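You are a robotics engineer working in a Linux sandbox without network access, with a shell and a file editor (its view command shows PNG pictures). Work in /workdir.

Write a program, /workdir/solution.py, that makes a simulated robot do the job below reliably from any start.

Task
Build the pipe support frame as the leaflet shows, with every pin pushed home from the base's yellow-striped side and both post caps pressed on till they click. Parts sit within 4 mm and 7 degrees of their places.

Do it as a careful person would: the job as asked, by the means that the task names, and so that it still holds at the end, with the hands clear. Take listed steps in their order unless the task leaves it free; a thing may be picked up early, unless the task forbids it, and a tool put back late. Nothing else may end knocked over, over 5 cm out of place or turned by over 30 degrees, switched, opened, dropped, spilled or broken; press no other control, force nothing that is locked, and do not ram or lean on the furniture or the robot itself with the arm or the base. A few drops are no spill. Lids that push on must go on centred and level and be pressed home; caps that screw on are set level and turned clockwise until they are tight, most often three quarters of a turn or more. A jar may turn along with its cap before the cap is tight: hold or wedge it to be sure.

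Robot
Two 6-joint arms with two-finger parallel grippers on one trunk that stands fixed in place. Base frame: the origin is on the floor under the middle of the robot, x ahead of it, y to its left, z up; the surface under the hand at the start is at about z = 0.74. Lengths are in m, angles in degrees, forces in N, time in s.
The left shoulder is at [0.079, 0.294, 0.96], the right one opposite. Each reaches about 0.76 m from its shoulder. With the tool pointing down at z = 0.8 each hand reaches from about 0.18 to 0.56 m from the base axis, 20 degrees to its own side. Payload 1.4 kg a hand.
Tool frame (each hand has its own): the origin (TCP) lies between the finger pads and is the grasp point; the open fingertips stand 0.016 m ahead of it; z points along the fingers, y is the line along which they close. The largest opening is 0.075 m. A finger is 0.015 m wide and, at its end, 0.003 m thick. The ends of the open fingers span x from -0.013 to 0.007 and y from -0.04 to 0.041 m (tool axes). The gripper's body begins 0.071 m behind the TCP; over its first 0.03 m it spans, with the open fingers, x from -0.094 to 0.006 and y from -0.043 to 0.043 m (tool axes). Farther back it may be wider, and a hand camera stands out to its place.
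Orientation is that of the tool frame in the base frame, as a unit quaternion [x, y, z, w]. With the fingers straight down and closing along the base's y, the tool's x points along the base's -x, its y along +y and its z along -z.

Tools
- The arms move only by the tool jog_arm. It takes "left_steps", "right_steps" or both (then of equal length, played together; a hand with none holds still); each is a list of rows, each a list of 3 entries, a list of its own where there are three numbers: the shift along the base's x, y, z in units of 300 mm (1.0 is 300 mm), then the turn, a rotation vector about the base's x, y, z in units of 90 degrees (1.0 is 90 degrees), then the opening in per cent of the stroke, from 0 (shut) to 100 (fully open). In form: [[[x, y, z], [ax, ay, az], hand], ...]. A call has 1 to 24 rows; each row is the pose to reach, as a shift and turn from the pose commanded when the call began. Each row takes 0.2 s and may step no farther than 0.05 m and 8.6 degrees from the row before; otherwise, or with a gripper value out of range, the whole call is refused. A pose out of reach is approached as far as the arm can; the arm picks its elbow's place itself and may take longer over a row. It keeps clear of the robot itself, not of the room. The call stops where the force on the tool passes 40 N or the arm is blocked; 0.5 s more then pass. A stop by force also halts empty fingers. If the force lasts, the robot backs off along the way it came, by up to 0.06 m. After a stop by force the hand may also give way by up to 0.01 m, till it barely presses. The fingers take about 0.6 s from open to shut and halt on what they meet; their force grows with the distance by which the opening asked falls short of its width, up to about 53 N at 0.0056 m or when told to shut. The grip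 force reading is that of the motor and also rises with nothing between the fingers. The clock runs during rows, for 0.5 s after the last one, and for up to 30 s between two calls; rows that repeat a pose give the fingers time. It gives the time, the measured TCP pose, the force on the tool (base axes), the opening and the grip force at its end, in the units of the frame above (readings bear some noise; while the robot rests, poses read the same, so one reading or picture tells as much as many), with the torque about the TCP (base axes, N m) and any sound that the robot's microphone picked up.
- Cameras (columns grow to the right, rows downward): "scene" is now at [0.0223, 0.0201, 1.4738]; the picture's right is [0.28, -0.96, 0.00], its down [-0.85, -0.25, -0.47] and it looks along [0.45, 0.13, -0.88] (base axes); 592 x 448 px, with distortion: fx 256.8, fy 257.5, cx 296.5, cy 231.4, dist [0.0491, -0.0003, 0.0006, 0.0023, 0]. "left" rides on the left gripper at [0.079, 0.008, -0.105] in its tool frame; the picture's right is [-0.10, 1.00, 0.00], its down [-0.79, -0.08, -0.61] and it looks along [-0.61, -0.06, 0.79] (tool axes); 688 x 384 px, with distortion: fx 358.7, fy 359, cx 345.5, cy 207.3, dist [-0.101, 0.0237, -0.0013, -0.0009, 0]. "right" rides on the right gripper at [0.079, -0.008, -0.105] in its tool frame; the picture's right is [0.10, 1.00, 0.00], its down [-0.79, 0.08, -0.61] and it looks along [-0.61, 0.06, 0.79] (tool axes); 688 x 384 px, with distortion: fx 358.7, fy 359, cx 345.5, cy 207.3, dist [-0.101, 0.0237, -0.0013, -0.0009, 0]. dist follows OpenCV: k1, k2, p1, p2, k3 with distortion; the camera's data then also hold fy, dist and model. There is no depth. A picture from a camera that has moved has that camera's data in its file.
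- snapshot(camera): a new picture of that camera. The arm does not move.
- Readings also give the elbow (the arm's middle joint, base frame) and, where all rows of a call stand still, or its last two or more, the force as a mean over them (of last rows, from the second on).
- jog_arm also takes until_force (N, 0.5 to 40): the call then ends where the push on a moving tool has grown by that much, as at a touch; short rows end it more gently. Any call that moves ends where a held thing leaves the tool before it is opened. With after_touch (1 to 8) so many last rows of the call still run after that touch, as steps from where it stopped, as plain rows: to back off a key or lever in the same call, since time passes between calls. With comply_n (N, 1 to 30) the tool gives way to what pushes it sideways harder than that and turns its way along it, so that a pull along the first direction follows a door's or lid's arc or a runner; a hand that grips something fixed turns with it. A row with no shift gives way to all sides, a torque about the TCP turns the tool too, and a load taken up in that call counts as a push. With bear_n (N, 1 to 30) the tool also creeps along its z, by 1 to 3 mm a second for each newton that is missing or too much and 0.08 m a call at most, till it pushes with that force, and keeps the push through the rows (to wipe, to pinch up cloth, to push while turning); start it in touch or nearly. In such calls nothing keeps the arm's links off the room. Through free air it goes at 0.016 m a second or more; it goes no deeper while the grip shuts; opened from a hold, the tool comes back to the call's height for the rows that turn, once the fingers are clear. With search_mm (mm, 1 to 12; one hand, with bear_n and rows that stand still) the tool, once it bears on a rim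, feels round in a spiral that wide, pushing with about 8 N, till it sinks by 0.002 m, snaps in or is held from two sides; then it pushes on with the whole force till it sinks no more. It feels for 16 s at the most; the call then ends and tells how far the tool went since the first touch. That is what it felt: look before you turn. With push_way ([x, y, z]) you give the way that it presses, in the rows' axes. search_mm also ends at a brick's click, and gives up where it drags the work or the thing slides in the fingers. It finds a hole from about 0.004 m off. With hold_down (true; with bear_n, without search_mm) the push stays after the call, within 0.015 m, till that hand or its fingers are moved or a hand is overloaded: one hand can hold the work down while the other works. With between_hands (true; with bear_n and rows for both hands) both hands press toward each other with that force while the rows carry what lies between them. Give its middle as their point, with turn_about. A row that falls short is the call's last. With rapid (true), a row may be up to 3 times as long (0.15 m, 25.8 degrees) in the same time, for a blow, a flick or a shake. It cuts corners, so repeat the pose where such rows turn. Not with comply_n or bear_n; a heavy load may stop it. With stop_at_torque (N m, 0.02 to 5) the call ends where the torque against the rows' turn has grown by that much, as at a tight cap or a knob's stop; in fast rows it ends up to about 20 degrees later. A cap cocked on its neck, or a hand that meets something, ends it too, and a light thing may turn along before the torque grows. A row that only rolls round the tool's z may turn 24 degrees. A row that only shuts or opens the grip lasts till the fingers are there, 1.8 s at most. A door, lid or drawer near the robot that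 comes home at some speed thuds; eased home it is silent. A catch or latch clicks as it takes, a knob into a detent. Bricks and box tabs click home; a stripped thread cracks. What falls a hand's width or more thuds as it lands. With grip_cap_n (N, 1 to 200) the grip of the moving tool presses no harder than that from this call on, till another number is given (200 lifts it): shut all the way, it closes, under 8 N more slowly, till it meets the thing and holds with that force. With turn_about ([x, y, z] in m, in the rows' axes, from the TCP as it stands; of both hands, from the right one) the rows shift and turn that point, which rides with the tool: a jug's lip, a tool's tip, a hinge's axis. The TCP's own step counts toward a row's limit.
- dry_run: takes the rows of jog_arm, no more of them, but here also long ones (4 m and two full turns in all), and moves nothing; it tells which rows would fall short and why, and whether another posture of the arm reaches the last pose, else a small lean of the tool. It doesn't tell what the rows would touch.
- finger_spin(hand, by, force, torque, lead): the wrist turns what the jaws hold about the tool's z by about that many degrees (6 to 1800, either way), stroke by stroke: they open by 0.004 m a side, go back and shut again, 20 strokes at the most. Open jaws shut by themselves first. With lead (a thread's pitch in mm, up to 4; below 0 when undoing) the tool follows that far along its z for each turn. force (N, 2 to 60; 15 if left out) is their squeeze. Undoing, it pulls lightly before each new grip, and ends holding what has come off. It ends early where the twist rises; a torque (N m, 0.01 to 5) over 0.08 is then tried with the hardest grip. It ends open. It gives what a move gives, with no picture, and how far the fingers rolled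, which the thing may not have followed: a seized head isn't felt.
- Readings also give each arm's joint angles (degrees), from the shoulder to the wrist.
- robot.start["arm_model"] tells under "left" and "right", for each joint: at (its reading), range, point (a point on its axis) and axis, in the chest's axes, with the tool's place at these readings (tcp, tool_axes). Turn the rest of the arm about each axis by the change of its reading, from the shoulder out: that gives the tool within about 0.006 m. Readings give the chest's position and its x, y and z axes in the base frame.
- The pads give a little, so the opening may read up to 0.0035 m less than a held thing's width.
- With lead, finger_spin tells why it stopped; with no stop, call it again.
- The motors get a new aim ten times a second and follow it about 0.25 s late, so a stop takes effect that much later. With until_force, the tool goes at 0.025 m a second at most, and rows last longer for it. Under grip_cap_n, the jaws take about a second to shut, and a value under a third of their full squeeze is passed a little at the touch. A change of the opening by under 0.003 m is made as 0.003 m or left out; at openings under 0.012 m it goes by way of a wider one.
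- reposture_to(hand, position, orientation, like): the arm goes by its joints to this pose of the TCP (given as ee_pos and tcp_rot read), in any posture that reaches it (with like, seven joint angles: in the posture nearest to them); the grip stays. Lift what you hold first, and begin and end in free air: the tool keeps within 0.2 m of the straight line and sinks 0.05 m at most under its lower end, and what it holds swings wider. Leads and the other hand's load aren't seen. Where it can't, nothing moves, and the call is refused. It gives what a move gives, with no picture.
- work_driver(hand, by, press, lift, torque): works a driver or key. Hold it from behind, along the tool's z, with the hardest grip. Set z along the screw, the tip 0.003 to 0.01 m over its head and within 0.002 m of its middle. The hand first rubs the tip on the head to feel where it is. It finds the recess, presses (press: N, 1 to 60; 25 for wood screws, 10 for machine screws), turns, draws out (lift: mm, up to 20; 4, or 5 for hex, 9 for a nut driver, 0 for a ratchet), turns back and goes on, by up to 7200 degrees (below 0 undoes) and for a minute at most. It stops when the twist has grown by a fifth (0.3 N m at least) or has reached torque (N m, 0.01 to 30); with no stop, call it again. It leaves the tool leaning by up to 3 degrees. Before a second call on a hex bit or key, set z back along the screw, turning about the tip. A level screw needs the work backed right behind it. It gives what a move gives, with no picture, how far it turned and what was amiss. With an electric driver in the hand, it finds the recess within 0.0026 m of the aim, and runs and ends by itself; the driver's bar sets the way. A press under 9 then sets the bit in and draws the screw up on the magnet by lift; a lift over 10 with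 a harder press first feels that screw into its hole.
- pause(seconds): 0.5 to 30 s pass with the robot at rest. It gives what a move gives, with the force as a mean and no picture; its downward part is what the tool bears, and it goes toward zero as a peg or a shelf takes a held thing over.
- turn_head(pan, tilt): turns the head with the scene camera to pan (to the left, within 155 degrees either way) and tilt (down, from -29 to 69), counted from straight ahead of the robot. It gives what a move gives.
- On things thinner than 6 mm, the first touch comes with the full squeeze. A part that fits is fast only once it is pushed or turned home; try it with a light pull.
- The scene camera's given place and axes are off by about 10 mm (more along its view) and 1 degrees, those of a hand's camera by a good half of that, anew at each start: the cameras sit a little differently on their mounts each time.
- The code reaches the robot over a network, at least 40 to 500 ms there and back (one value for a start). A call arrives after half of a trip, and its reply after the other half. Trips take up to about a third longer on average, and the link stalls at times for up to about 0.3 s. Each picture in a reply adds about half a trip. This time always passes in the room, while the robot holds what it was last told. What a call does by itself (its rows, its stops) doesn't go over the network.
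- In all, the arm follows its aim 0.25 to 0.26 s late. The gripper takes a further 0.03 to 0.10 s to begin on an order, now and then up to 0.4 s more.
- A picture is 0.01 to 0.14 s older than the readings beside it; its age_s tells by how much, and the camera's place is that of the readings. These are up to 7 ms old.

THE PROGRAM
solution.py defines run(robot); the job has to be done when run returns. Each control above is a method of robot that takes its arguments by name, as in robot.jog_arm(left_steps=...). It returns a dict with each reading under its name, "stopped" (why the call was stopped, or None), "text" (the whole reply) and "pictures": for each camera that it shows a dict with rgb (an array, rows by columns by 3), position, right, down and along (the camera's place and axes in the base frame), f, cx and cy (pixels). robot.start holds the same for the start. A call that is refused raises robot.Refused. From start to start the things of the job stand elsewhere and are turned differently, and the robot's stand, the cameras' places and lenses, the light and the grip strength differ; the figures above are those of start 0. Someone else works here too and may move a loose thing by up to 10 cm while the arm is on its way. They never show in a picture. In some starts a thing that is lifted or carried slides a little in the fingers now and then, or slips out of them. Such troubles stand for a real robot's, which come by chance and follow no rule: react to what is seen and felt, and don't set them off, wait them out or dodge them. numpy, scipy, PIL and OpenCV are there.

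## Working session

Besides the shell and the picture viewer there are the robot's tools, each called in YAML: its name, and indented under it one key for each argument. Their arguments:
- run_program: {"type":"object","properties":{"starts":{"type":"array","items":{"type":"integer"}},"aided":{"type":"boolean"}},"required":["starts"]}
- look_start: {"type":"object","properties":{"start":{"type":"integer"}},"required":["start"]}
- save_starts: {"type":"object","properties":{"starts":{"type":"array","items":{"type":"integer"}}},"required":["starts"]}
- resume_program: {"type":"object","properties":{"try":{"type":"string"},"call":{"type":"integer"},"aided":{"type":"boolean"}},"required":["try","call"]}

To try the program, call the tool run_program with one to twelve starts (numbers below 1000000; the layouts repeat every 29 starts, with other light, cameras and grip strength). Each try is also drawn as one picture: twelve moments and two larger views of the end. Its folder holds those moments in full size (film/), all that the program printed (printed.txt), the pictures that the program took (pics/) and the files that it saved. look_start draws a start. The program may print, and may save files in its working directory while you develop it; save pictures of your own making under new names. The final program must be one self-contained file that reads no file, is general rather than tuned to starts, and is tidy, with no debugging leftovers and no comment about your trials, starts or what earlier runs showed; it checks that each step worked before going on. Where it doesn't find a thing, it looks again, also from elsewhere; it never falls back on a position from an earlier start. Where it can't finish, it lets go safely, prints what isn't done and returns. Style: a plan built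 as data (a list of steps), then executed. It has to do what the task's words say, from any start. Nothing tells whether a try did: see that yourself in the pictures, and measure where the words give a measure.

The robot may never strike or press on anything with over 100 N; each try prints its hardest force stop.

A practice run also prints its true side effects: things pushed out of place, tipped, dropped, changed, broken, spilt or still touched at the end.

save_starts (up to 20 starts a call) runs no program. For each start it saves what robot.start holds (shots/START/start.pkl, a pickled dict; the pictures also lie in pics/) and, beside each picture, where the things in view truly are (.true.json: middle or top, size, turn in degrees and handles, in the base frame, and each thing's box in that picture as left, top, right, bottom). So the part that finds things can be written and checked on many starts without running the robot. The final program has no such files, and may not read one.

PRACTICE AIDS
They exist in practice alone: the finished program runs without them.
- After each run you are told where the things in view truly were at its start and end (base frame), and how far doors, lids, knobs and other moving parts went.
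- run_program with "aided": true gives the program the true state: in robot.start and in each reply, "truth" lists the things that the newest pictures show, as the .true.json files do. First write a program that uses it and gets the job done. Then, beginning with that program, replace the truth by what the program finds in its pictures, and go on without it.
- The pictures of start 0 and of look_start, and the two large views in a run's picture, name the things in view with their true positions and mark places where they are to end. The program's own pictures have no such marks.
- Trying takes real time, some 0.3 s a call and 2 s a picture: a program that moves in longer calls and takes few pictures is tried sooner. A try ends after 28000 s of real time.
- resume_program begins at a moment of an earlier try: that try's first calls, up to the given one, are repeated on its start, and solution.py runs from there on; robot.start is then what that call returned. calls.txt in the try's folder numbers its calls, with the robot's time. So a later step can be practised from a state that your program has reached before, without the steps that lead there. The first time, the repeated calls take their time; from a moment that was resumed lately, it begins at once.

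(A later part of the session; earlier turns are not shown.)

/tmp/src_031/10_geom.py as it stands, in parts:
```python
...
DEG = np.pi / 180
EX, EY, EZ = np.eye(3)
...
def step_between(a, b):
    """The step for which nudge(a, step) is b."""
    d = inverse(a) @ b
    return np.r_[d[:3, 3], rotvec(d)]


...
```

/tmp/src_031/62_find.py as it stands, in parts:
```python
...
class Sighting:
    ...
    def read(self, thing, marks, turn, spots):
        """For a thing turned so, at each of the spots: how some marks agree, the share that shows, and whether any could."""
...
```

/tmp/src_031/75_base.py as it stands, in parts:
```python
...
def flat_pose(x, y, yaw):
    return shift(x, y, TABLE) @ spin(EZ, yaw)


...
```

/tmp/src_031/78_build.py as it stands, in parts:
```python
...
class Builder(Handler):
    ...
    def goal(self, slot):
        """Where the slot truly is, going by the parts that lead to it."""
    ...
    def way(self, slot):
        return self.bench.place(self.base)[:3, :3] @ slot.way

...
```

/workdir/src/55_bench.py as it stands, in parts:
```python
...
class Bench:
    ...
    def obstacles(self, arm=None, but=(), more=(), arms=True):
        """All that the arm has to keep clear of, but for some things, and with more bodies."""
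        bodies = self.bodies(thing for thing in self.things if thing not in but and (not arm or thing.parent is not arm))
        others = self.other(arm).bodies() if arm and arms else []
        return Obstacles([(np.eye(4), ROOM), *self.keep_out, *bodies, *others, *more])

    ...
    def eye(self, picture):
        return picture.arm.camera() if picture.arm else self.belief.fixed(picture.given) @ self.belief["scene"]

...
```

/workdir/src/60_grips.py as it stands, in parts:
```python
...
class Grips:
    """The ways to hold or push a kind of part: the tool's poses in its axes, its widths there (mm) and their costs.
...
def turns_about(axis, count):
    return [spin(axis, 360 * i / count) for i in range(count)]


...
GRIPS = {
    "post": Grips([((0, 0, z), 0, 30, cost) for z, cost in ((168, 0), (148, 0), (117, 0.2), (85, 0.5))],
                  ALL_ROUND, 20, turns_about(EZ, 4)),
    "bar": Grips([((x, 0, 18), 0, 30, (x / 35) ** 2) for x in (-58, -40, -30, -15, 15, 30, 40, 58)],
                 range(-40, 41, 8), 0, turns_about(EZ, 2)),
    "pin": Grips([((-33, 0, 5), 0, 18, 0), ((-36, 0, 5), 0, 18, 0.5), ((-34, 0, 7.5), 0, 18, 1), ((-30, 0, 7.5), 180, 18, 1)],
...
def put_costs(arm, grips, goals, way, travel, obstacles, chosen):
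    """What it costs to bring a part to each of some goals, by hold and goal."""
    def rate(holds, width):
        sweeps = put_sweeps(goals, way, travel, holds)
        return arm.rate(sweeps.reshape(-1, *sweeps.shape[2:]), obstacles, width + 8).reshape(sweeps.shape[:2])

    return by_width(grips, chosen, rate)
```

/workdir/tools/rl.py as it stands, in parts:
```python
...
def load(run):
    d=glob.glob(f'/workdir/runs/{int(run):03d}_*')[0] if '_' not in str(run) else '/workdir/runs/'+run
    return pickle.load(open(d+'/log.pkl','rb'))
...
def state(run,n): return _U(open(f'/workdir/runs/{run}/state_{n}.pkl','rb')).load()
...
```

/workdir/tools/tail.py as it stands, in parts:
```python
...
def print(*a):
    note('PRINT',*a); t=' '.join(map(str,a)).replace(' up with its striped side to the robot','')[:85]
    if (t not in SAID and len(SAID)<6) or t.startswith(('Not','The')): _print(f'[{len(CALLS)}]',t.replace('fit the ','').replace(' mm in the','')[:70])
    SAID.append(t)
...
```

```bash
cd /workdir && cat > /tmp/a.py <<'E'
import pickle,glob
s=pickle.load(open(sorted(glob.glob('shots/*/start.pkl'))[0],'rb'))
m=s['arm_model']['left']; 
print([j['range'] for j in m['joints']] if 'joints' in m else m)
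E
tools/py /tmp/a.py | cut -c1-600; cat tools/scn.py; cat src/75_base.py; for d in runs/0{29,30,31,38}_*; do awk -v d=${d#runs/} '/mount ========/{m=$0; n=0} /set_down/{c[m]++} END{for(k in c) if(c[k]>1) print d,k,c[k]}' $d/notes.txt; done
```

```text
{'at': [18.12, 16.3, 0.0, 90.15, 73.17, 90.18, 18.0], 'range': [[-148.0, 173.0], [-88.0, 118.0], [0.0, 0.0], [2.0, 175.0], [-88.0, 88.0], [2.0, 178.0], [-118.0, 118.0]], 'point': [[0.06, 0.3, -0.0409], [0.079, 0.2938, 0.0], [0.079, 0.2938, 0.0], [0.1494, 0.2707, 0.2534], [0.3889, 0.1923, 0.2415], [0.4269, 0.1799, 0.1678], [0.3896, 0.1922, 0.1322]], 'axis': [[0.0, 0.0, -1.0], [0.3111, 0.9504, 0.0], [0.0, 0.0, 0.0], [0.3111, 0.9504, 0.0], [0.3111, 0.9504, 0.0], [0.9504, -0.311, 0.0066], [-0.0072, -0.0009, 1.0]], 'slides': [False, False, False, False, False, False, False], 'tcp': [0.3466, 0.1925,
from rl import *
import json,time
KIND={'frame base':'base','frame post':'post','frame crossbar':'bar','frame pin':'pin','pipe cradle':'cradle','post cap':'cap'}
class FakeRobot:
    class Refused(Exception): pass
    def __init__(s,n): s.start=pickle.load(open(f'/workdir/shots/{n}/start.pkl','rb'))
def true_pose(t):
    k=KIND[t['name']]; h={'pin':0,'base':.0285,'post':.095,'bar':.015,'cradle':.015,'cap':.0115}[k]
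    P=pose(t['centre'])@spin(EZ,t['yaw'])
    if k=='pin': return P@spin(EZ,90)@spin(EY,t['tilt']-90)
    return P@spin(EX,t['tilt'])@shift(z=-h)
def scene(n):
    b=Bench(FakeRobot(n)); b.caution=1; T={}
    for a in b.arms: a.joints=a.command=a.solve(a.parking)
    for f in glob.glob(f'/workdir/shots/{n}/pics/*.true.json'):
        J=json.load(open(f)); J=J if isinstance(J,list) else J.get('things',J)
        for t in J: T[(t['name'],tuple(np.round(t.get('centre',[0]),2)))]=t
    for t in T.values():
        if t['name'] in KIND: b.put(Thing(KIND[t['name']]),None,true_pose(t),spread(1,1))
        if t['name']=='leaflet' and t['centre'][1]<.45: b.put(Thing('leaflet'),None,pose((*t['centre'][:2],TABLE),EZ*(t['yaw']+90)*DEG)@shift(-0.0965)@spin(EY,LEAFLET_LEAN),spread(5,1))
    P=np.array([b.place(p)[:3,3] for p in b.of_kind('pin')]); c0=np.median(P[P[:,1]<0],axis=0)*[1,1,0]+[0,.3,TABLE]
    for s in(1,-1):
        c=c0+[0,.3*s,0]
        b.put(Thing('rack'),None,pose(c),spread(1,1)); b.put(Thing('holder'),None,pose(c+[0.13,-s*0.066,0]),spread(1,1))
    b.table_edges=np.array([(-1,0,max(.196,c0[0]-.22)),(0,-1,c0[1]-.45),(1,0,-.84)]); Surveyor(b).fence_off()
    return Builder(b,leaflet_slots())


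# ---------------------------------------------------------------- sliding the base into a good place

SOCKET_HOLDS = [(side, shift(side * POST_X * MM, 0, 0.046) @ tool_turn(turn, lean) @ pose(-PAD), ((lean - 10) / 40) ** 2)
                for side in (-1, 1) for turn in (0, 90, 180, 270) for lean in (-10, 10, 30, 45)]
SOCKET_OPENING = 2 * SOCKET_HALF + 20
FOOTPRINT = np.array([((-140, 140), (-55, 55), (0, 200))]) * MM
WORK_AREA = np.array([((-170, 170), (-120, 100), (0, 200))]) * MM


def flat_pose(x, y, yaw):
    return shift(x, y, TABLE) @ spin(EZ, yaw)


def flat_line(*corners):
    """Poses on the table through some corners (x, y, yaw), close together."""
    legs = [np.linspace(a, b, 2 + int(np.linalg.norm((b - a) / [0.012, 0.012, 6])))[1:]
            for a, b in zip(np.array(corners), np.array(corners[1:]))]
    return np.array([flat_pose(*point) for point in np.vstack([corners[:1], *legs])])


def beads_of(arm, joints):
    """Balls that cover an arm and its hand at each posture: their middles and their radii."""
    frames = arm.frames(joints)
    hand = [(6, np.array([(x, y, z) for x in (-70, -15) for y in (-22, 22) for z in (-65,)] + [(-15, 0, -15)]) * MM, 0.036)]
    parts = [(joint, points[::2], radius) for joint, points, radius in arm.limbs] + hand
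    middles = [points @ np.swapaxes(frames[:, joint, :3, :3], 1, 2) + frames[:, joint, None, :3, 3] for joint, points, _ in parts]
    return np.hstack(middles), np.hstack([[radius] * len(points) for _, points, radius in parts])


@dataclass
class Haul:
    """A stretch of the base's way, with each arm's hold in the base's axes."""
    path: np.ndarray
    holds: dict


class Mover:
    """Slides the heavy base over the table, one hand on each socket."""

    def __init__(self, bench, base):
        self.bench, self.base = bench, base

    def stands_at(self, site):
        distance, angle = gap(self.bench.place(self.base), flat_pose(*site))
        return distance < 0.012 and angle < 4

    def hauls(self, path):
        """Splits a way into the fewest stretches that the hands can do without a new grip, or gives None."""
        obstacles = self.bench.obstacles(but=[self.base, *(thing for thing in self.bench.things if thing.loose)])
        tools = path @ np.array([hold for _, hold, _ in SOCKET_HOLDS])[:, None]
        sweeps = np.stack([tools, shift(z=0.035) @ tools], axis=2).reshape(-1, 2, 4, 4)
        left, right = self.bench.arms
        costs = [arm.rate(sweeps, obstacles, SOCKET_OPENING, 0.012, 0.03).reshape(tools.shape[:2]) for arm in (left, right)]
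        balls = [[beads_of(arm, arm.solve(run)) if np.isfinite(cost).any() else None for run, cost in zip(tools, rated)]
                 for arm, rated in zip((left, right), costs)]
        pairs = {}
        for (i, a), (j, b) in itertools.product(enumerate(SOCKET_HOLDS), repeat=2):
            cost = costs[0][i] + costs[1][j] + a[2] + b[2]
            live = np.isfinite(cost)
            if a[0] != b[0] and live.any():
                (here, near), (there, far) = balls[0][i], balls[1][j]
                apart = (np.linalg.norm(here[live, :, None] - there[live, None], axis=3) - near[:, None] - far).min(axis=(1, 2))
                cost[live] += np.where(apart > 0.025, np.clip(2 - apart / 0.03, 0, None), np.inf)
                pairs[i, j] = cost
        best = {0: (0, [])}
        for start in range(len(path) - 1):
            for (i, j), cost in pairs.items() if start in best else ():
                worst = np.maximum.accumulate(cost[start:])
                for end in start + 1 + np.flatnonzero(np.isfinite(worst[1:])):
                    total = best[start][0] + 5 + worst[end - start]
                    if total < best.get(end, (np.inf,))[0]:
                        haul = Haul(path[start:end + 1], {left: SOCKET_HOLDS[i][1], right: SOCKET_HOLDS[j][1]})
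                        best[end] = total, best[start][1] + [haul]
        return best.get(len(path) - 1, (np.inf, None))

    def plan(self, goal):
        """The hauls that bring the base to goal (x, y, yaw), turning it on a free patch where need be."""
        place = self.bench.place(self.base)
        start = np.array([*place[:2, 3], heading(place)])
        least = min(0.012, self.bench.gap_to_fixtures(self.base, place) - 2 * MM)
        turn, ways = wrap(goal[2] - start[2]), []
        for yaw in start[2] + np.array([turn, turn - 360 * np.sign(turn)][:1 + (abs(turn) > 120)]):
            end = (*goal[:2], yaw)
            ways.append(flat_line(start, end))
            for x, y in itertools.product((0.34, 0.37, 0.4, 0.43), goal[1] + np.array([-0.06, -0.03, 0, 0.03, 0.06])):
                ways.append(flat_line(start, (x, y, start[2]), (x, y, yaw), end))
        ways = [(len(path) / 8 + 2 * len(self.bench.loose_in([(step, FOOTPRINT) for step in path])), path) for path in ways
                if self.bench.gap_to_fixtures(self.base, path) > least]
        plans = []
        for cost, path in sorted(ways, key=lambda way: way[0]):
            more, hauls = self.hauls(path)
            if hauls:
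                plans.append((cost + more, hauls))
            if len(plans) == 3:
                break
        if not plans:
            raise Setback("the hands can't bring the base into place")
        return min(plans, key=lambda plan: plan[0])[1]

    def swept(self, hauls):
        """The boxes that the base and the hands pass through."""
        bodies = [(step, FOOTPRINT) for haul in hauls for step in haul.path]
        for haul in hauls:
            for arm, hold in haul.holds.items():
                bodies += arm.swept(haul.path[::2] @ hold)
        return bodies

    def felt(self, haul):
        """The base's pose on the table, (x, y, yaw), as the hands that hold it tell."""
        own = np.array([apply(hold, PAD) for hold in haul.holds.values()])
        pads = np.array([apply(arm.tool, PAD) for arm in haul.holds])
        yaw = (np.arctan2(*(pads[1] - pads[0])[1::-1]) - np.arctan2(*(own[1] - own[0])[1::-1])) / DEG
        return np.array([*pads.mean(axis=0)[:2], yaw])

    def lead(self, haul, path):
        self.bench.jog({arm: arm.solve(path @ hold) for arm, hold in haul.holds.items()}, touching=True)

    def haul(self, haul):
        """Grips both sockets, slides the base along a stretch, and lets go."""
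        bench, base = self.bench, self.base
        for arm in bench.arms:
            arm.park()
        for arm, hold in haul.holds.items():
            arm.reopen(STROKE)
            arm.travel(shift(z=0.035) @ bench.place(base) @ hold)
            self.find_again(arm)
        for arm, hold in haul.holds.items():
            arm.opening = SOCKET_OPENING
            arm.retreat = shift(z=0.035) @ bench.place(base) @ hold
            arm.glide(arm.retreat)
            arm.settle(bench.place(base) @ hold, 1.5)
        for arm in haul.holds:
            arm.set_grip(0, touching=True)
            if abs(arm.width - 2 * SOCKET_HALF) > 5:
                raise Setback("the fingers miss the base's socket")
        path = haul.path.copy()
        fade = np.linspace(1, 0, len(path))[:, None] * step_between(path[0], bench.place(base))
        path = np.array([nudge(step, off) for step, off in zip(path, fade)])
        try:
            self.lead(haul, np.array([step for a, b in zip(path, path[1:]) for step in line_between(a, b, 5, 2.1)]))
            aim = path[-1]
            for _ in range(4):
                miss = step_between(flat_pose(*self.felt(haul)), path[-1]) * [1, 1, 0, 0, 0, 1]
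                if np.linalg.norm(miss[:3]) < 3 * MM and abs(miss[5]) < 1.5 * DEG:
                    break
                aim, before = nudge(aim, 0.8 * miss), aim
                self.lead(haul, line_between(before, aim, 4, 2))
        finally:
            place = flat_pose(*self.felt(haul))
            bench.put(base, None, place, spread((4, 4, 0.2), (0.05, 0.05, 2)))
            self.lead(haul, np.array([place] * 3))
            for arm in haul.holds:
                arm.set_grip(SOCKET_OPENING)
                arm.glide(shift(z=0.035) @ arm.tool)
                arm.retreat = None
        for arm in haul.holds:
            arm.set_grip(STROKE)
            bench.look(arm, base, NUDGED / 9)

    def find_again(self, arm):
        before = self.bench.place(self.base)
        if not self.bench.look(arm, self.base, NUDGED / 4) or gap(before, self.bench.place(self.base))[0] > 0.02:
            self.base.credit = 0
            raise Setback("the base isn't where it was")
029_start1005  2
029_start1044  2
029_start1044 [911] mount ======== cradle on the lower crossbar 2
029_start280  2
029_start282  2
030_start1007  2
030_start290  2
031_start322  2
031_start323  2
031_start325  2
031_start330  2
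031_start333  3
031_start337  2
031_start337 [960] mount ======== cradle on the upper crossbar 4
031_start337 [796] mount ======== cradle on the upper crossbar 6
038_start348  2
038_start349  2
038_start351  2
038_start352  2
038_start353  2
038_start353 [927] mount ======== lower crossbar 5
038_start353 [751] mount ======== lower crossbar 6
038_start353 [438] mount ======== lower crossbar 5
038_start353 [591] mount ======== lower crossbar 6
038_start354  2
```

```bash
cd /workdir && cat > /tmp/a.py <<'E'
exec(open('tools/rl.py').read())
b,loc=state('038_start353',735); bench=b.bench
slot=[s for s in b.slots if s.kind=='bar'][0]
loose=[p for p in bench.things if p.loose]
g0=GRIPS['bar']
g1=Grips([((x, 0, 18), 0, 30, (x / 35) ** 2) for x in (-58,-50, -40, -30, -15, 15, 30, 40, 50, 58)], range(-40, 41, 4), 0, turns_about(EZ, 2))
print([np.round(step_between(np.eye(4),bench.belief.means[a,5])[5]/DEG,1) for a in bench.arms])
for yaw in (-82,-90,-98,-106,-114):
  for y in (0.02,0.065,0.11):
    row=[]
    for x in (0.425,0.435,0.445,0.46,0.475):
        bench.belief.means[b.base]=flat_pose(x,y,yaw)
        r=[]
        for g in (g0,g1):
            r.append(min((put_costs(arm,g,b.goal(slot)@g.twins,b.way(slot),slot.travel,bench.obstacles(arm,loose,arms=False),g.every)).min() for arm in bench.arms))
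        row.append('%4.1f/%4.1f'%tuple(r))
    print(yaw,y,*row)
E
time tools/py /tmp/a.py
```

```text
[np.float64(-6.2), np.float64(1.5)]
-82 0.02  inf/ inf  inf/ inf  inf/ inf  inf/ inf  inf/ inf
-82 0.065  inf/ inf  inf/ inf  inf/ inf  inf/ inf  inf/ inf
-82 0.11  1.7/ 1.7  2.0/ 2.0  inf/ inf  inf/ inf  inf/ inf
-90 0.02  inf/ inf  inf/ inf  inf/ inf  inf/ inf  inf/ inf
-90 0.065  inf/ inf  inf/ inf  inf/ inf  inf/ inf  inf/ inf
-90 0.11  1.8/ 1.8  2.1/ 2.1  inf/ inf  inf/ inf  inf/ inf
-98 0.02  inf/ inf  inf/ inf  inf/ inf  inf/ inf  inf/ inf
-98 0.065  inf/ 2.5  inf/ 2.3  1.2/ 1.2  1.0/ 1.0  0.8/ 0.8
-98 0.11  0.2/ 0.2  0.2/ 0.2  0.1/ 0.1  0.1/ 0.1  0.0/ 0.0
-106 0.02  0.7/ 0.7  0.6/ 0.6  0.5/ 0.5  0.5/ 0.5  inf/ inf
-106 0.065  0.0/ 0.0  0.0/ 0.0  0.0/ 0.0  0.1/ 0.1  0.7/ 0.7
-106 0.11  0.0/ 0.0  0.0/ 0.0  0.0/ 0.0  0.1/ 0.1  0.5/ 0.5
-114 0.02  0.1/ 0.1  0.4/ 0.4  1.0/ 1.0  inf/ inf  inf/ inf
-114 0.065  0.0/ 0.0  0.2/ 0.2  0.5/ 0.5  inf/ inf  inf/ inf
-114 0.11  0.0/ 0.0  0.2/ 0.2  0.4/ 0.4  1.1/ 1.1  inf/ inf
real	0m9.465s
user	0m8.277s
sys	0m1.021s
```

```bash
cd /workdir && cat src/62_find.py src/65_survey.py
```

```text
# ---------------------------------------------------------------- finding things by their colours

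WOOD, GREY, RED, NEAR_RED, BLUE, AMBER, DARK, BRIGHT_LINE = range(8)
NOWHERE = np.zeros(3)
SLATE = np.array([-0.04, 0, 0.03])
WEARERS = {RED: ("pin", "post"), NEAR_RED: ("pin", "post"), BLUE: ("cradle",),
           BRIGHT_LINE: ("pin", "post", "bar", "holder", "leaflet")}


def ramp(values, low, high):
    return np.clip(2 * (values - low) / (high - low) - 1, -1, 1)


def lattice(x, y, z):
    return list(itertools.product(x, y, z))


def colour_cast(picture):
    """A camera's tint, as logs by channel, going by the open grey fingers or by the robot's slate stand."""
    if picture.arm:
        camera, points, tint = MOUNTS[picture.arm.name], lattice((-25, -15, -5), (-45, 45), range(-45, -15, 3)), 0
    else:
        camera, points, tint = picture.given, lattice(range(60, 140, 10), range(-150, 151, 15), [860]), SLATE
    logs = np.log(picture.sample(picture.project(apply(inverse(camera), np.array(points) * MM))[None])[0] + 8)
    return np.median(logs - logs[:, 1:2], axis=0) - tint


def colour_maps(picture, cast, blur):
    """How much each pixel is of each colour, from -1 to 1, going by the colour of the table top."""
    red, green, blue = np.moveaxis(np.log(picture.smooth + 8) - cast.astype(np.float32), 2, 0)
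    tan = (red - blue > 0.3) & (np.abs(red - green - 0.27) < 0.23) & (green > 3.9)
    if tan.mean() < 0.03:
        return np.zeros((8, *red.shape), np.float32)
    warm = (red - blue) / np.median((red - blue)[tan])
    pink, bright = red - green - warm * np.median((red - green)[tan]), green - np.median(green[tan])
    reds = ramp(cv2.GaussianBlur(pink, (0, 0), 0.6), 0.03, 0.12)
    small, large = (np.ones((2 * int(size * blur) + 1,) * 2) for size in (1, 7))
    maps = (np.minimum(ramp(warm, 0.4, 0.75), -reds),
            np.minimum(-ramp(warm, 0.35, 0.75), ramp(warm, -1.3, -0.6)),
            cv2.dilate(reds, small),
            cv2.dilate(reds, large),
            -ramp(warm, -1.1, -0.4),
            np.minimum(ramp(warm, 0.95, 1.35), -reds),
            -ramp(bright, -0.8, 0.2),
            ramp(cv2.dilate(cv2.morphologyEx(bright, cv2.MORPH_TOPHAT, large), small), 0.08, 0.3))
    return np.array([cv2.GaussianBlur(layer, (0, 0), blur / 2) for layer in maps])


class Marks:
    """Points of a thing (mm) at which a colour shows, or with a weight below 0, doesn't.

    A point counts where both of its normals face the camera, with a cosine of `slant` at least.
    """

    def __init__(self, colour, weight, points, first=NOWHERE, second=NOWHERE, slant=0.15):
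        self.colour, self.weight, self.points, self.slant = colour, weight, np.array(points, float) * MM, slant
        self.normals = [np.broadcast_to(normal, self.points.shape) for normal in (first, second)]


def halo(colour, weight, limits, margin, count=2):
    """Marks just outside a box's outline, from whichever side it is seen."""
    limits, rows = np.array(limits, float), []
    for a, b in itertools.permutations(range(3), 2):
        for up_a, up_b, share in itertools.product((0, 1), (0, 1), (np.arange(count) + 0.5) / count):
            first, second = np.eye(3)[a] * (2 * up_a - 1), np.eye(3)[b] * (2 * up_b - 1)
            point = limits @ [1 - share, share]
            point[[a, b]] = limits[a, up_a], limits[b, up_b]
            rows.append((point + margin * (first + second), first, -second))
    return Marks(colour, weight, *map(np.array, zip(*rows)))


def post_rings():
    rows = [(apply(turn, (POST_HALF, dy, z + dz)), turn[:3, 0]) for turn in turns_about(EZ, 4) for z in RINGED_HOLES
            for dy, dz in ((-6.5, 0), (6.5, 0), (0, -6.5), (0, 6.5))]
    return Marks(RED, 3, *map(np.array, zip(*rows)), slant=0.4)


LETTERING = [Marks(BRIGHT_LINE, 0.7 * side, lattice(np.arange(-30, 31, 4), (-44 * side, -38 * side), [PLATE])) for side in (1, -1)]
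# The turns that leave a thing looking much the same.
REVERSALS = {"base": spin(EZ, 180), "post": shift(z=sum(RINGED_HOLES) * MM) @ spin(EX, 180)}
MARKS = {
    "post": [Marks(NEAR_RED, 0.5, lattice([0], [0], RINGED_HOLES)),
             Marks(BRIGHT_LINE, 1, [(x, y, POST_LENGTH) for x in (-14, 0, 14) for y in (-14, 0, 14) if x or y], EZ, slant=0.8),
             Marks(DARK, 0.5, lattice((-4, 4), (-4, 4), [POST_LENGTH]), EZ, slant=0.8), post_rings(),
             Marks(RED, -1, lattice([0], [0], (15, 30, 100, 170, 180))),
             Marks(GREY, 1, [(x, y, POST_LENGTH) for x in (-13.5, 0, 13.5) for y in (-13.5, 0, 13.5)]),
             Marks(DARK, 0.5, lattice((-10, 10), (-10, 10), [3])), halo(WOOD, 0.5, square(0, POST_HALF, 0, POST_LENGTH), 6)],
    "leaflet": [Marks(GREY, 1, lattice([0], (-195, 0, 195), (12, 70))),
                Marks(GREY, 1.5, lattice([0], np.arange(-200, 201, 50), (8, 40, 140, 270))),
                Marks(WOOD, 1, lattice([-12], np.arange(-200, 201, 40), [-5])),
                Marks(WOOD, 1, lattice([0], (-225, 225), (10, 35, 60)))],
    "base": [Marks(GREY, 1, lattice((-125, 0, 125), (-42, 42), [PLATE])),
             Marks(GREY, 1, lattice(np.linspace(-133, 133, 7), (-48, 0, 48), [PLATE])),
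             halo(GREY, -2, ((-140, 140), (-55, 55), (0, PLATE)), 7, 4),
             Marks(DARK, 0.5, lattice((-POST_X, POST_X), (-8, 8), (30, 50))), *LETTERING],
    "bar": [Marks(GREY, 1, lattice((-70, -25, 25, 70), [0], [BAR_HEIGHT])),
            Marks(GREY, 1, lattice((-65, -35, -15, 15, 35, 65), (-9, 9), [BAR_HEIGHT])),
            Marks(GREY, 1, lattice((-118, -100, -82, 82, 100, 118), (-18, 18), [BAR_HEIGHT])
                  + lattice((-118, 118), [0], [BAR_HEIGHT])),
            halo(GREY, -2, ((-120, 120), (-17, 17), (0, BAR_HEIGHT)), 7, 4),
            Marks(DARK, 0.5, lattice((-POST_X, POST_X), (-5, 5), [22]))],
    "rack": [Marks(RED, 3, lattice((-35, -25), (-52, 0, 52), [23])), Marks(RED, -1, lattice([-30], (-78, -26, 26, 78), [23])),
             Marks(GREY, 2, lattice((-10, 5, 30), (-52, 0, 52), [23])), Marks(WOOD, 1, lattice((0, 30), (-26, 26), [5]))],
    "holder": [Marks(AMBER, 2, lattice((-9, 9), (-9, 9), (15, 33))), Marks(DARK, 2, lattice((-9, 9), (-9, 9), (15, 33))),
               halo(DARK, -2, square(0, 21, 5, 36), 6), Marks(BRIGHT_LINE, 1, lattice((-28, 28), (-28, 28), [5.5]))],
    "cradle": [Marks(BLUE, 2, lattice((-15, 15), (-13, 13), (14, 22))), halo(BLUE, -1, ((-22, 22), (-19.5, 19.5), (0, 30)), 4)],
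    "cap": [Marks(GREY, 2, lattice((-13, 13), (-13, 13), (12, 20))), halo(GREY, -2, square(0, 18, CAP_PLUG - 3, CAP_HEIGHT), 5),
            Marks(DARK, 1, lattice((-13, 13), (-13, 13), (10, 16)))],
    "pin": [Marks(RED, 2, lattice((-37, -23), (-3, 3), [0])), halo(RED, -1, ((-PIN_TIP, PIN_HEAD), (-8, 8), (-8, 8)), 6),
            Marks(GREY, 2, lattice(np.arange(-12, 37, 6), [0], [0])),
            Marks(BRIGHT_LINE, 1, lattice(np.arange(-12, 37, 6), [0], [0]))],
}


class Sighting:
    """A picture as colours, with what is known to stand at each pixel and how far off."""

    def __init__(self, bench, picture, cast):
        self.bench, self.picture = bench, picture
        width, height = picture.size
        self.rays = picture.rays(np.mgrid[:height, :width][::-1].reshape(2, -1).T).reshape(height, width, 3)
        self.camera = self.depths = self.owners = None
        self.redraw()
        blur = max(0.7, 1.5 * MM * picture.focal[0] / (self.camera[2, 3] - TABLE + 0.05))
        self.maps, self.glare = colour_maps(picture, cast, blur), (1 + ramp(picture.smooth[..., 1], 232, 250)) / 2

    def redraw(self):
        bench, arm = self.bench, self.picture.arm
        self.camera = bench.eye(self.picture).mean
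        self.depths, self.owners = np.full(self.rays.shape[:2], np.inf), np.full(self.rays.shape[:2], -1)
        screens = bench.screens(arm) + ([(arm.tool, hand_solids(round(arm.width)), MM)] if arm else [])
        for owner, (place, solids, margin) in enumerate(screens):
            local = inverse(place) @ self.camera
            for solid in solids if solids is not SHAPES["rack"].solids else ():
                corners = apply(inverse(local), solid.corners)
                pixels = self.picture.project(corners)
                low, high = np.maximum([pixels.min(axis=0) - 12, pixels.max(axis=0) + 12], 0).astype(int)
                window = np.s_[low[1]:high[1], low[0]:high[0]] if corners[:, 2].min() > 0.02 else np.s_[:, :]
                rays = self.rays[window]
                if rays.size and corners[:, 2].max() > 0:
                    depths = 2 * solid.entry(local[:3, 3], apply(local, 2 * rays.reshape(-1, 3)), margin + 2 * MM)
                    depths = depths.reshape(rays.shape[:2])
                    self.owners[window][depths < self.depths[window]] = owner
                    self.depths[window] = np.minimum(self.depths[window], depths)

    def read(self, thing, marks, turn, spots):
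        """For a thing turned so, at each of the spots: how some marks agree, the share that shows, and whether any could."""
        eye = (self.camera[:3, 3] - spots - turn[:3, 3]) @ turn[:3, :3]
        facing = np.all([unit(eye) @ normal.T >= marks.slant * normal.any(axis=1) for normal in marks.normals], axis=0)
        points = (apply(turn, marks.points) - self.camera[:3, 3]) @ self.camera[:3, :3] + (spots @ self.camera[:3, :3])[:, None]
        pixels = np.rint(self.picture.project(points)).astype(int)
        inside = np.clip(pixels, 0, self.picture.size - 1)
        at = inside[..., 1], inside[..., 0]
        free = self.depths[at] > (points[..., 2] if marks.colour in WEARERS else 9)
        free &= ~np.isin(self.owners[at], [i for i, other in enumerate(self.bench.things) if other.kind in WEARERS.get(marks.colour, ())])
        if thing in self.bench.things:
            free |= self.owners[at] == self.bench.things.index(thing)
        shows = facing & free & (inside == pixels).all(axis=2) & (points[..., 2] > 0.02)
        agreement = self.maps[marks.colour][at] * np.sign(marks.weight)
        if marks.colour in (WOOD, GREY):
            agreement += self.glare[at] * np.maximum(0.4 - agreement, 0)
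        count = np.maximum(facing.sum(axis=1), 1)
        return (agreement * shows).sum(axis=1) / count * abs(marks.weight), shows.sum(axis=1) / count, facing.any(axis=1)

    def rate(self, thing, place):
        """How well the colours that show agree with a thing at place (-1 to 1), and the share of it that shows."""
        scores, shares, live = np.hstack([self.read(thing, marks, place, np.zeros((1, 3))) for marks in MARKS[thing.kind]])
        weights = live * np.abs([marks.weight for marks in MARKS[thing.kind]])
        return scores.sum() / max(shares @ weights, 1e-6), min(shares[0], shares @ weights / weights.sum())

    def lead(self, thing, place):
        """By how much (-2 to 2) the colours favour a thing at place over the same thing reversed."""
        if thing.kind == "base":
            return sum(self.read(thing, marks, place, np.zeros((1, 3)))[0][0] for marks in LETTERING) / 0.7
        local = inverse(self.camera) @ place
        local = settle(self.picture, DRILLING, local, local, spread(20, (10, 10, 2))).place
        return self.footing(local) - self.footing(local @ REVERSALS["post"])

    def footing(self, local):
        """How plainly (-1 to 1) a post's metal goes on past its first hole as it does at the foot: 24 mm, not 20."""
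        face = min((local @ turn for turn in turns_about(EZ, 4)), key=lambda face: face[:3, 0] @ face[:3, 3])
        points = apply(face, np.array(lattice([POST_HALF], (-8, -4, 0, 4, 8), POST_HOLES[0] - np.array((16, 22, 27)))) * MM)
        shows = self.picture.shows(points).reshape(-1, 3).all(axis=1)
        pixels = self.picture.project(points).reshape(-1, 3, 2)
        metal, between, beyond = np.swapaxes(np.log(self.picture.sample(pixels) + 8), 0, 1)
        plain = np.minimum(np.linalg.norm(pixels[:, 0] - pixels[:, 2], axis=1) / 8, 1) ** 2
        step = beyond - metal
        return np.mean(shows * plain * np.clip(((beyond + metal - 2 * between) * step).sum(axis=1) / ((step ** 2).sum(axis=1) + 0.1), -1, 1))

    def likely_places(self, thing, lie, spots):
        """Unlike places whose colours suit a thing, the best first, among a lie's turns at some spots."""
        found, every = [], MARKS[thing.kind]
        seen = self.picture.project(apply(inverse(self.camera), spots))
        spots = spots[((seen > -30) & (seen < self.picture.size + 30)).all(axis=1)]
        for turn in lie.turns():
            keys = [self.read(thing, every[key], turn, spots)[0] / every[key].weight for key in lie.keys]
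            live = spots[np.max(keys, axis=0) > 0.2]
            scores = sum(self.read(thing, marks, turn, live)[0] for marks in every)
            found += [(scores[i], turn, live[i]) for i in np.argsort(-scores)[:40]]
        places, total = [], sum(abs(marks.weight) for marks in every)
        for score, turn, spot in sorted(found, key=lambda entry: -entry[0])[:1500]:
            place = pose(spot) @ turn
            if score > 0.15 * total and all(np.abs(apply(place - other, thing.shape.skin)).max() > 0.012 for other in places):
                places.append(place)
                yield place


# ---------------------------------------------------------------- knowing where everything is

COUNTS = {"rack": 2, "post": 2, "leaflet": 1, "base": 1, "bar": 2, "holder": 2, "cradle": 2, "cap": 2, "pin": 6}
ORDER = "rack", "pin", "leaflet", "base", "bar", "post", "holder", "cradle", "cap", "pin"
LANDMARKS = "base", "rack", "bar"
HEAD_VIEWS = (0, 58), (12, 62), (-12, 55)
GRID = 4 * MM
CLOSE = 0.48
JOB_MARGIN = 0.23


@dataclass
class Lie:
    """Some ways in which a kind of thing may lie."""
    rests: list
    yaws: range
    support: float      # the share of its edges that has to show
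    stride: int = 1     # how coarsely to look
    tip: float = 0.05   # how far it may tip, in degrees
    two_ways: bool = False
    keys: tuple = (0,)  # the marks of which one has to show

    def turns(self):
        return [spin(EZ, yaw) @ rest for rest in self.rests for yaw in self.yaws]

    def doubt(self, mm):
        return spread((mm, mm, 0.3 + self.tip), (self.tip, self.tip, self.yaws.step))


@dataclass
class Find:
    worth: float
    lie: Lie
    place: np.ndarray
    found: Fit
    sure: bool


def leaning_post(degrees):
    height = POST_LENGTH / 2 * abs(np.sin(degrees * DEG)) + POST_HALF * np.cos(degrees * DEG)
    return shift(z=height * MM) @ spin(EY, 90 - degrees) @ shift(z=-POST_LENGTH / 2 * MM)


def leaning_pin(degrees):
    return shift(z=(PIN_TIP * abs(np.sin(degrees * DEG)) + (2 if degrees > 0 else 8)) * MM) @ spin(EY, degrees)


LIES = {
    "rack": [Lie([np.eye(4)], range(-3, 4, 3), 0.4)],
    "post": [Lie(RESTS["post"][:1], range(0, 90, 13), 0.5, keys=(0, 1, 2)),
             Lie([leaning_post(degrees) for degrees in (0, -15, 15, -30, 30, 45)], range(0, 360, 8), 0.58, tip=8, two_ways=True)],
    "leaflet": [Lie([spin(EY, LEAFLET_LEAN)], range(-24, 25, 3), 0.5, stride=2, tip=0.5)],
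    "base": [Lie([np.eye(4)], range(0, 360, 5), 0.55, stride=2, two_ways=True)],
    "bar": [Lie(RESTS["bar"][:1], range(0, 180, 4), 0.62), Lie(RESTS["bar"][1:], range(0, 180, 4), 0.66)],
    "holder": [Lie([np.eye(4)], range(-3, 4, 3), 0.4)],
    "cradle": [Lie(RESTS["cradle"][:1], range(0, 180, 15), 0.55), Lie(RESTS["cradle"][1:], range(0, 360, 15), 0.55)],
    "cap": [Lie(RESTS["cap"][:1], range(0, 90, 15), 0.65), Lie(RESTS["cap"][1:2], range(0, 90, 15), 0.65),
            Lie(RESTS["cap"][2:], range(0, 360, 15), 0.75, tip=5)],
    "pin": [Lie([RESTS["pin"][0], *map(leaning_pin, (-15, -30, 20))], range(0, 360, 10), 0.55, tip=6)],
}
IN_RACK = Lie([np.eye(4)], range(0, 1, 3), 0.5, tip=1)


class Surveyor:
    def __init__(self, bench):
        self.bench, self.belief = bench, bench.belief
        self.head_views, self.vacated = itertools.cycle(HEAD_VIEWS), []
        self.casts = {picture.arm: colour_cast(picture) for picture in bench.lenses.values()}
        self.grid = np.stack(np.meshgrid(np.arange(0.12, 0.85, GRID), np.arange(-0.8, 0.8, GRID), TABLE, indexing="ij"), -1)[:, :, 0]

    def sight(self, picture):
        return Sighting(self.bench, picture, self.casts[picture.arm])

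    def map_table(self, sighting):
        """Takes the table top to be the least rectangle round its wood."""
        wood = sighting.read(None, Marks(WOOD, 1, [NOWHERE]), np.eye(4), self.grid.reshape(-1, 3))[0] > 0.3
        wood = cv2.morphologyEx(wood.reshape(self.grid.shape[:2]).astype(np.uint8), cv2.MORPH_OPEN, np.ones((5, 5)))
        count, labels = cv2.connectedComponents(wood)
        if count < 2:
            raise Setback("the table isn't to be seen")
        top = self.grid[labels == 1 + np.bincount(labels.flat)[1:].argmax(), :2]
        self.bench.table_edges = ConvexHull(cv2.boxPoints(cv2.minAreaRect(top.astype(np.float32)))).equations

    def fence_off(self):
        """Keeps the hands off the other job, which lies beyond the left rack."""
        end = max(self.bench.place(rack)[1, 3] for rack in self.bench.of_kind("rack")) + JOB_MARGIN
        self.bench.table_edges = np.vstack([self.bench.table_edges, (0, 1, 0.04 - end)])
        self.bench.keep_out = [(np.eye(4), np.array([((0, 1), (end, 1), (TABLE, TABLE + 0.06)),
                                                     ((0.35, 1), (end + 0.15, 1), (TABLE, TABLE + 0.3))]))]

    def candidates(self, sighting, thing):
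        """For each way in which the thing may lie, the likeliest first: that way, and the places that its colours suit."""
        if thing.kind == "pin":
            seats = [self.bench.place(rack) @ seat for rack in self.bench.of_kind("rack") for seat in RACK_SEATS]
            yield IN_RACK, [seat for seat in seats if np.prod(sighting.rate(thing, seat)) > 0.1]
            if len(self.bench.of_kind("post")) < COUNTS["post"]:
                return
        others = [other for other in self.bench.things if other is not thing and other.kind in ("base", "bar", "holder", thing.kind)]
        others += self.bench.of_kind({"holder": "rack", "post": "pin"}.get(thing.kind))
        obstacles = Obstacles([(shift(z=-2.5 * MM) @ place, bulk) for place, bulk in self.bench.bodies(others)])
        for lie in LIES[thing.kind]:
            spots = self.grid[::lie.stride, ::lie.stride].reshape(-1, 3)
            places = sighting.likely_places(thing, lie, spots[self.bench.table_room(spots) > -0.03])
            apart = (place for place in places if obstacles.room([(place[None], 0.85 * thing.shape.skin, 0)])[0] > -2 * MM)
            turns = (np.eye(4), REVERSALS[thing.kind]) if lie.two_ways else (np.eye(4),)
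            yield lie, (place @ turn for place in itertools.islice(apart, 6) for turn in turns)

    def appraise(self, sighting, thing, lie, place):
        """Fits a thing near a place that its colours suit; gives None if the picture doesn't bear it out."""
        bench, picture, camera = self.bench, sighting.picture, sighting.camera
        sight = place[:3, 3] - camera[:3, 3]
        cov = lie.doubt(3 * lie.stride) + block_diag(np.outer(sight, sight) / 80 ** 2, spread(0, (0.7, 0.7, 0))[3:, 3:])
        bench.screen_off(picture, camera, bench.screens(picture.arm, [thing]), place, thing.shape, 20)
        shape = FULL_RACK if thing.kind == "rack" else thing.shape
        found = fit(picture, shape, inverse(camera) @ place, in_axes(place, cov))
        score, share = sighting.rate(thing, camera @ found.place)
        close = bool(picture.arm) and np.linalg.norm(sight) < CLOSE
        needed = lie.support * (1 if picture.arm else 0 if lie is IN_RACK else 0.9)
        if share > 0.4 and score > 0.3 and found.support >= needed and found.points > 40:
            lead = sighting.lead(thing, camera @ found.place) if lie.two_ways else 0
            sure = close and share > 0.6 and (lead > 0.3 or not lie.two_ways)
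            return Find(found.worth + 0.5 * score + 0.3 * share + 0.2 * min(lead, 0), lie, place, found, sure)

    def search(self, sighting, thing):
        """Puts a thing where a picture shows it best; gives whether it does show it."""
        best, known = None, thing in self.bench.things and thing.kind != "leaflet"
        for lie, places in self.candidates(sighting, thing):
            finds = [find for place in places if (find := self.appraise(sighting, thing, lie, place))
                     and (find.sure or not known or gap(place, self.bench.place(thing))[0] < 0.015)]
            find = max(finds, key=lambda find: find.worth, default=None)
            if find and (not best or find.worth > best.worth + (0.12 if find.sure else 0.25)):
                best = find
            if best and (best.worth > (1.55 if best.sure else 1.3) or lie is IN_RACK):
                break
        if best and (best.sure or not known):
            self.bench.put(thing, None, best.place, in_axes(best.place, best.lie.doubt(30)))
            guess = self.bench.eye(sighting.picture).inverse() @ self.bench.guess(thing)
            self.belief.learn(guess, best.found, FIT_FLOOR if best.sure else spread(2, 1.5))
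            thing.credit = int(best.sure or thing.kind in ("rack", "leaflet"))
            sighting.redraw()
        return bool(best)

    def review(self, sighting, thing):
        """Checks a thing against a picture. One that isn't sure is found afresh from close by, or given up."""
        place = self.bench.place(thing)
        score, share = sighting.rate(thing, place)
        close = sighting.picture.arm and np.linalg.norm((sighting.camera - place)[:3, 3]) < CLOSE
        if share > 0.7 and score < 0.1 and (close or not sighting.picture.arm):
            thing.credit = min(thing.credit, 0) - 1
        if share > 0.7 and thing.credit < 1 and (close or thing.kind == "leaflet") and not self.search(sighting, thing):
            thing.credit -= 1
            if thing.credit < -2:
                self.vacated.append(place[:3, 3])
                self.bench.lose(thing)
                sighting.redraw()

    def scan(self, sighting, kinds=ORDER):
        """Checks the things of some kinds against a picture, and looks in it for those that are missing."""
        for kind in kinds:
            for thing in self.bench.of_kind(kind):
                if thing.parent is None and (kind not in ("rack", "holder") or thing.credit < 1):
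                    self.review(sighting, thing)
            while sum(thing.credit >= 0 for thing in self.bench.of_kind(kind)) < COUNTS[kind]:
                if not self.search(sighting, Thing(kind)):
                    break
            if sum(thing.credit > 0 for thing in self.bench.of_kind(kind)) >= COUNTS[kind]:
                for thing in self.bench.of_kind(kind):
                    if thing.credit < 1:
                        self.bench.lose(thing)
                        sighting.redraw()

    def unknown(self):
        """The layer over the table in which things may stand unseen, and distances to look from."""
        posts = self.bench.of_kind("post")
        tall = sum(post.credit > 0 or self.bench.place(post)[2, 2] > 0.9 for post in posts) < COUNTS["post"]
        layer = np.array([((0.17, 1), (-1, 1), (TABLE, TABLE + (POST_LENGTH * MM if tall else 0.04)))])
        return [(np.eye(4), layer)], np.array((0.36, 0.43) if tall else (0.27, 0.33))

    def overview(self):
        pan, tilt = next(self.head_views)
        self.bench.robot.turn_head(pan=pan, tilt=tilt)
        return self.sight(self.bench.snap())

    def first_look(self):
        """Takes both hands up and aside, and finds what the scene camera can."""
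        for arm in self.bench.arms:
            if not arm.parked:
                arm.glide(shift(z=max(0, 0.99 - arm.tool[2, 3])) @ arm.tool)
                arm.swing(arm.solve(arm.parking))
        sighting = self.overview()
        self.map_table(sighting)
        self.scan(sighting, ["rack"])
        if self.bench.of_kind("rack"):
            self.fence_off()
        self.scan(sighting)
        for kind in ("rack", "base", "leaflet"):
            if len(self.bench.of_kind(kind)) < COUNTS[kind]:
                raise Setback(f"a {kind} isn't to be seen")

    def calibrate(self):
        """Lets each hand's camera look at the bench from unlike postures, which shows the flaws of its arm."""
        bench = self.bench
        base = bench.of_kind("base")[0]
        for arm in bench.arms:
            bench.other(arm).park()
            rack = max(bench.of_kind("rack"), key=lambda thing: arm.side * bench.place(thing)[1, 3])
            visited, pictures, seen = [], [], 0
            for target in (base, base, rack, base, rack, base):
                layer, distances = self.unknown()
                tools = bench.viewpoints(arm, bench.place(target)[:3, 3], distances + 0.04, layer)
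                joints = arm.solve(tools)
                if visited:
                    novelty = np.linalg.norm(joints[:, None] - visited, axis=2).min(axis=1)
                else:
                    novelty = -np.linalg.norm(joints - arm.joints, axis=1)
                if len(tools):
                    arm.travel(tools[novelty.argmax()], layer)
                visited.append(arm.joints)
                pictures.append(bench.snap(arm))
                if bench.measure(pictures[-1], target):
                    seen += 1
                    for thing in bench.things:
                        if thing is not target and thing.kind in LANDMARKS:
                            bench.measure(pictures[-1], thing)
            bench.measure_hand(arm, pictures)
            if seen < 3:
                raise Setback(f"the {arm.name} hand's camera doesn't find the base")
        bench.caution = 1

    def peer_at(self, shape, place):
        """Scans a hand's picture from where as much as can be of a shape at place would show."""
        bench, point = self.bench, apply(place, shape.skin.mean(axis=0))
        there = [thing for thing in bench.things if thing.shape is shape and gap(bench.place(thing), place)[0] < MM]
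        views, (layer, distances) = [], self.unknown()
        for arm in bench.arms:
            picture, screens = bench.lenses[arm.name], bench.screens(arm, there)
            tools = bench.viewpoints(arm, point, distances, layer) if arm.side * point[1] > -0.1 else []
            for tool in tools:
                camera = tool @ self.belief.means[arm, "camera"]
                bench.screen_off(picture, camera, screens, place, shape)
                share = Outline(picture, shape, inverse(camera) @ place).share
                views.append((share - 0.3 * gap(tool, arm.tool)[0] + 0.15 * bench.rng.random(), arm, tool))
        if views:
            _, arm, tool = max(views, key=lambda view: view[0])
            bench.other(arm).park()
            arm.reopen(STROKE)
            arm.travel(tool, layer)
            picture = bench.snap(arm)
            for thing in bench.things:
                if thing.credit > 0 and thing.kind != "leaflet":
                    bench.measure(picture, thing)
            self.scan(self.sight(picture), [kind for kind in ORDER if kind != "leaflet"])

    def look_closer(self):
        """Looks at each thing that isn't sure from close by, and then all over the table while a part is missing."""
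        bench = self.bench
        sweep = self.grid[33::45, ::55].reshape(-1, 3)
        sweep = sorted(sweep[bench.table_room(sweep) > -0.03], key=lambda point: point[1])
        tries = Counter()
        for _ in range(40):
            unsure = [thing for thing in bench.things if thing.credit < 1 and tries[thing] < 4]
            if unsure:
                hand = min(bench.arms, key=lambda arm: arm.parked).tool
                thing = min(unsure, key=lambda thing: gap(bench.place(thing), hand)[0])
                tries[thing] += 1
                self.peer_at(thing.shape, bench.place(thing))
            elif sweep and any(len(bench.of_kind(kind)) < COUNTS[kind] for kind in (*GRIPS, "holder")):
                self.peer_at(SHAPES["cap"], pose((self.vacated or sweep).pop()))
            else:
                break
        self.vacated = []

    def look_round(self):
        self.scan(self.overview())
        self.look_closer()
```

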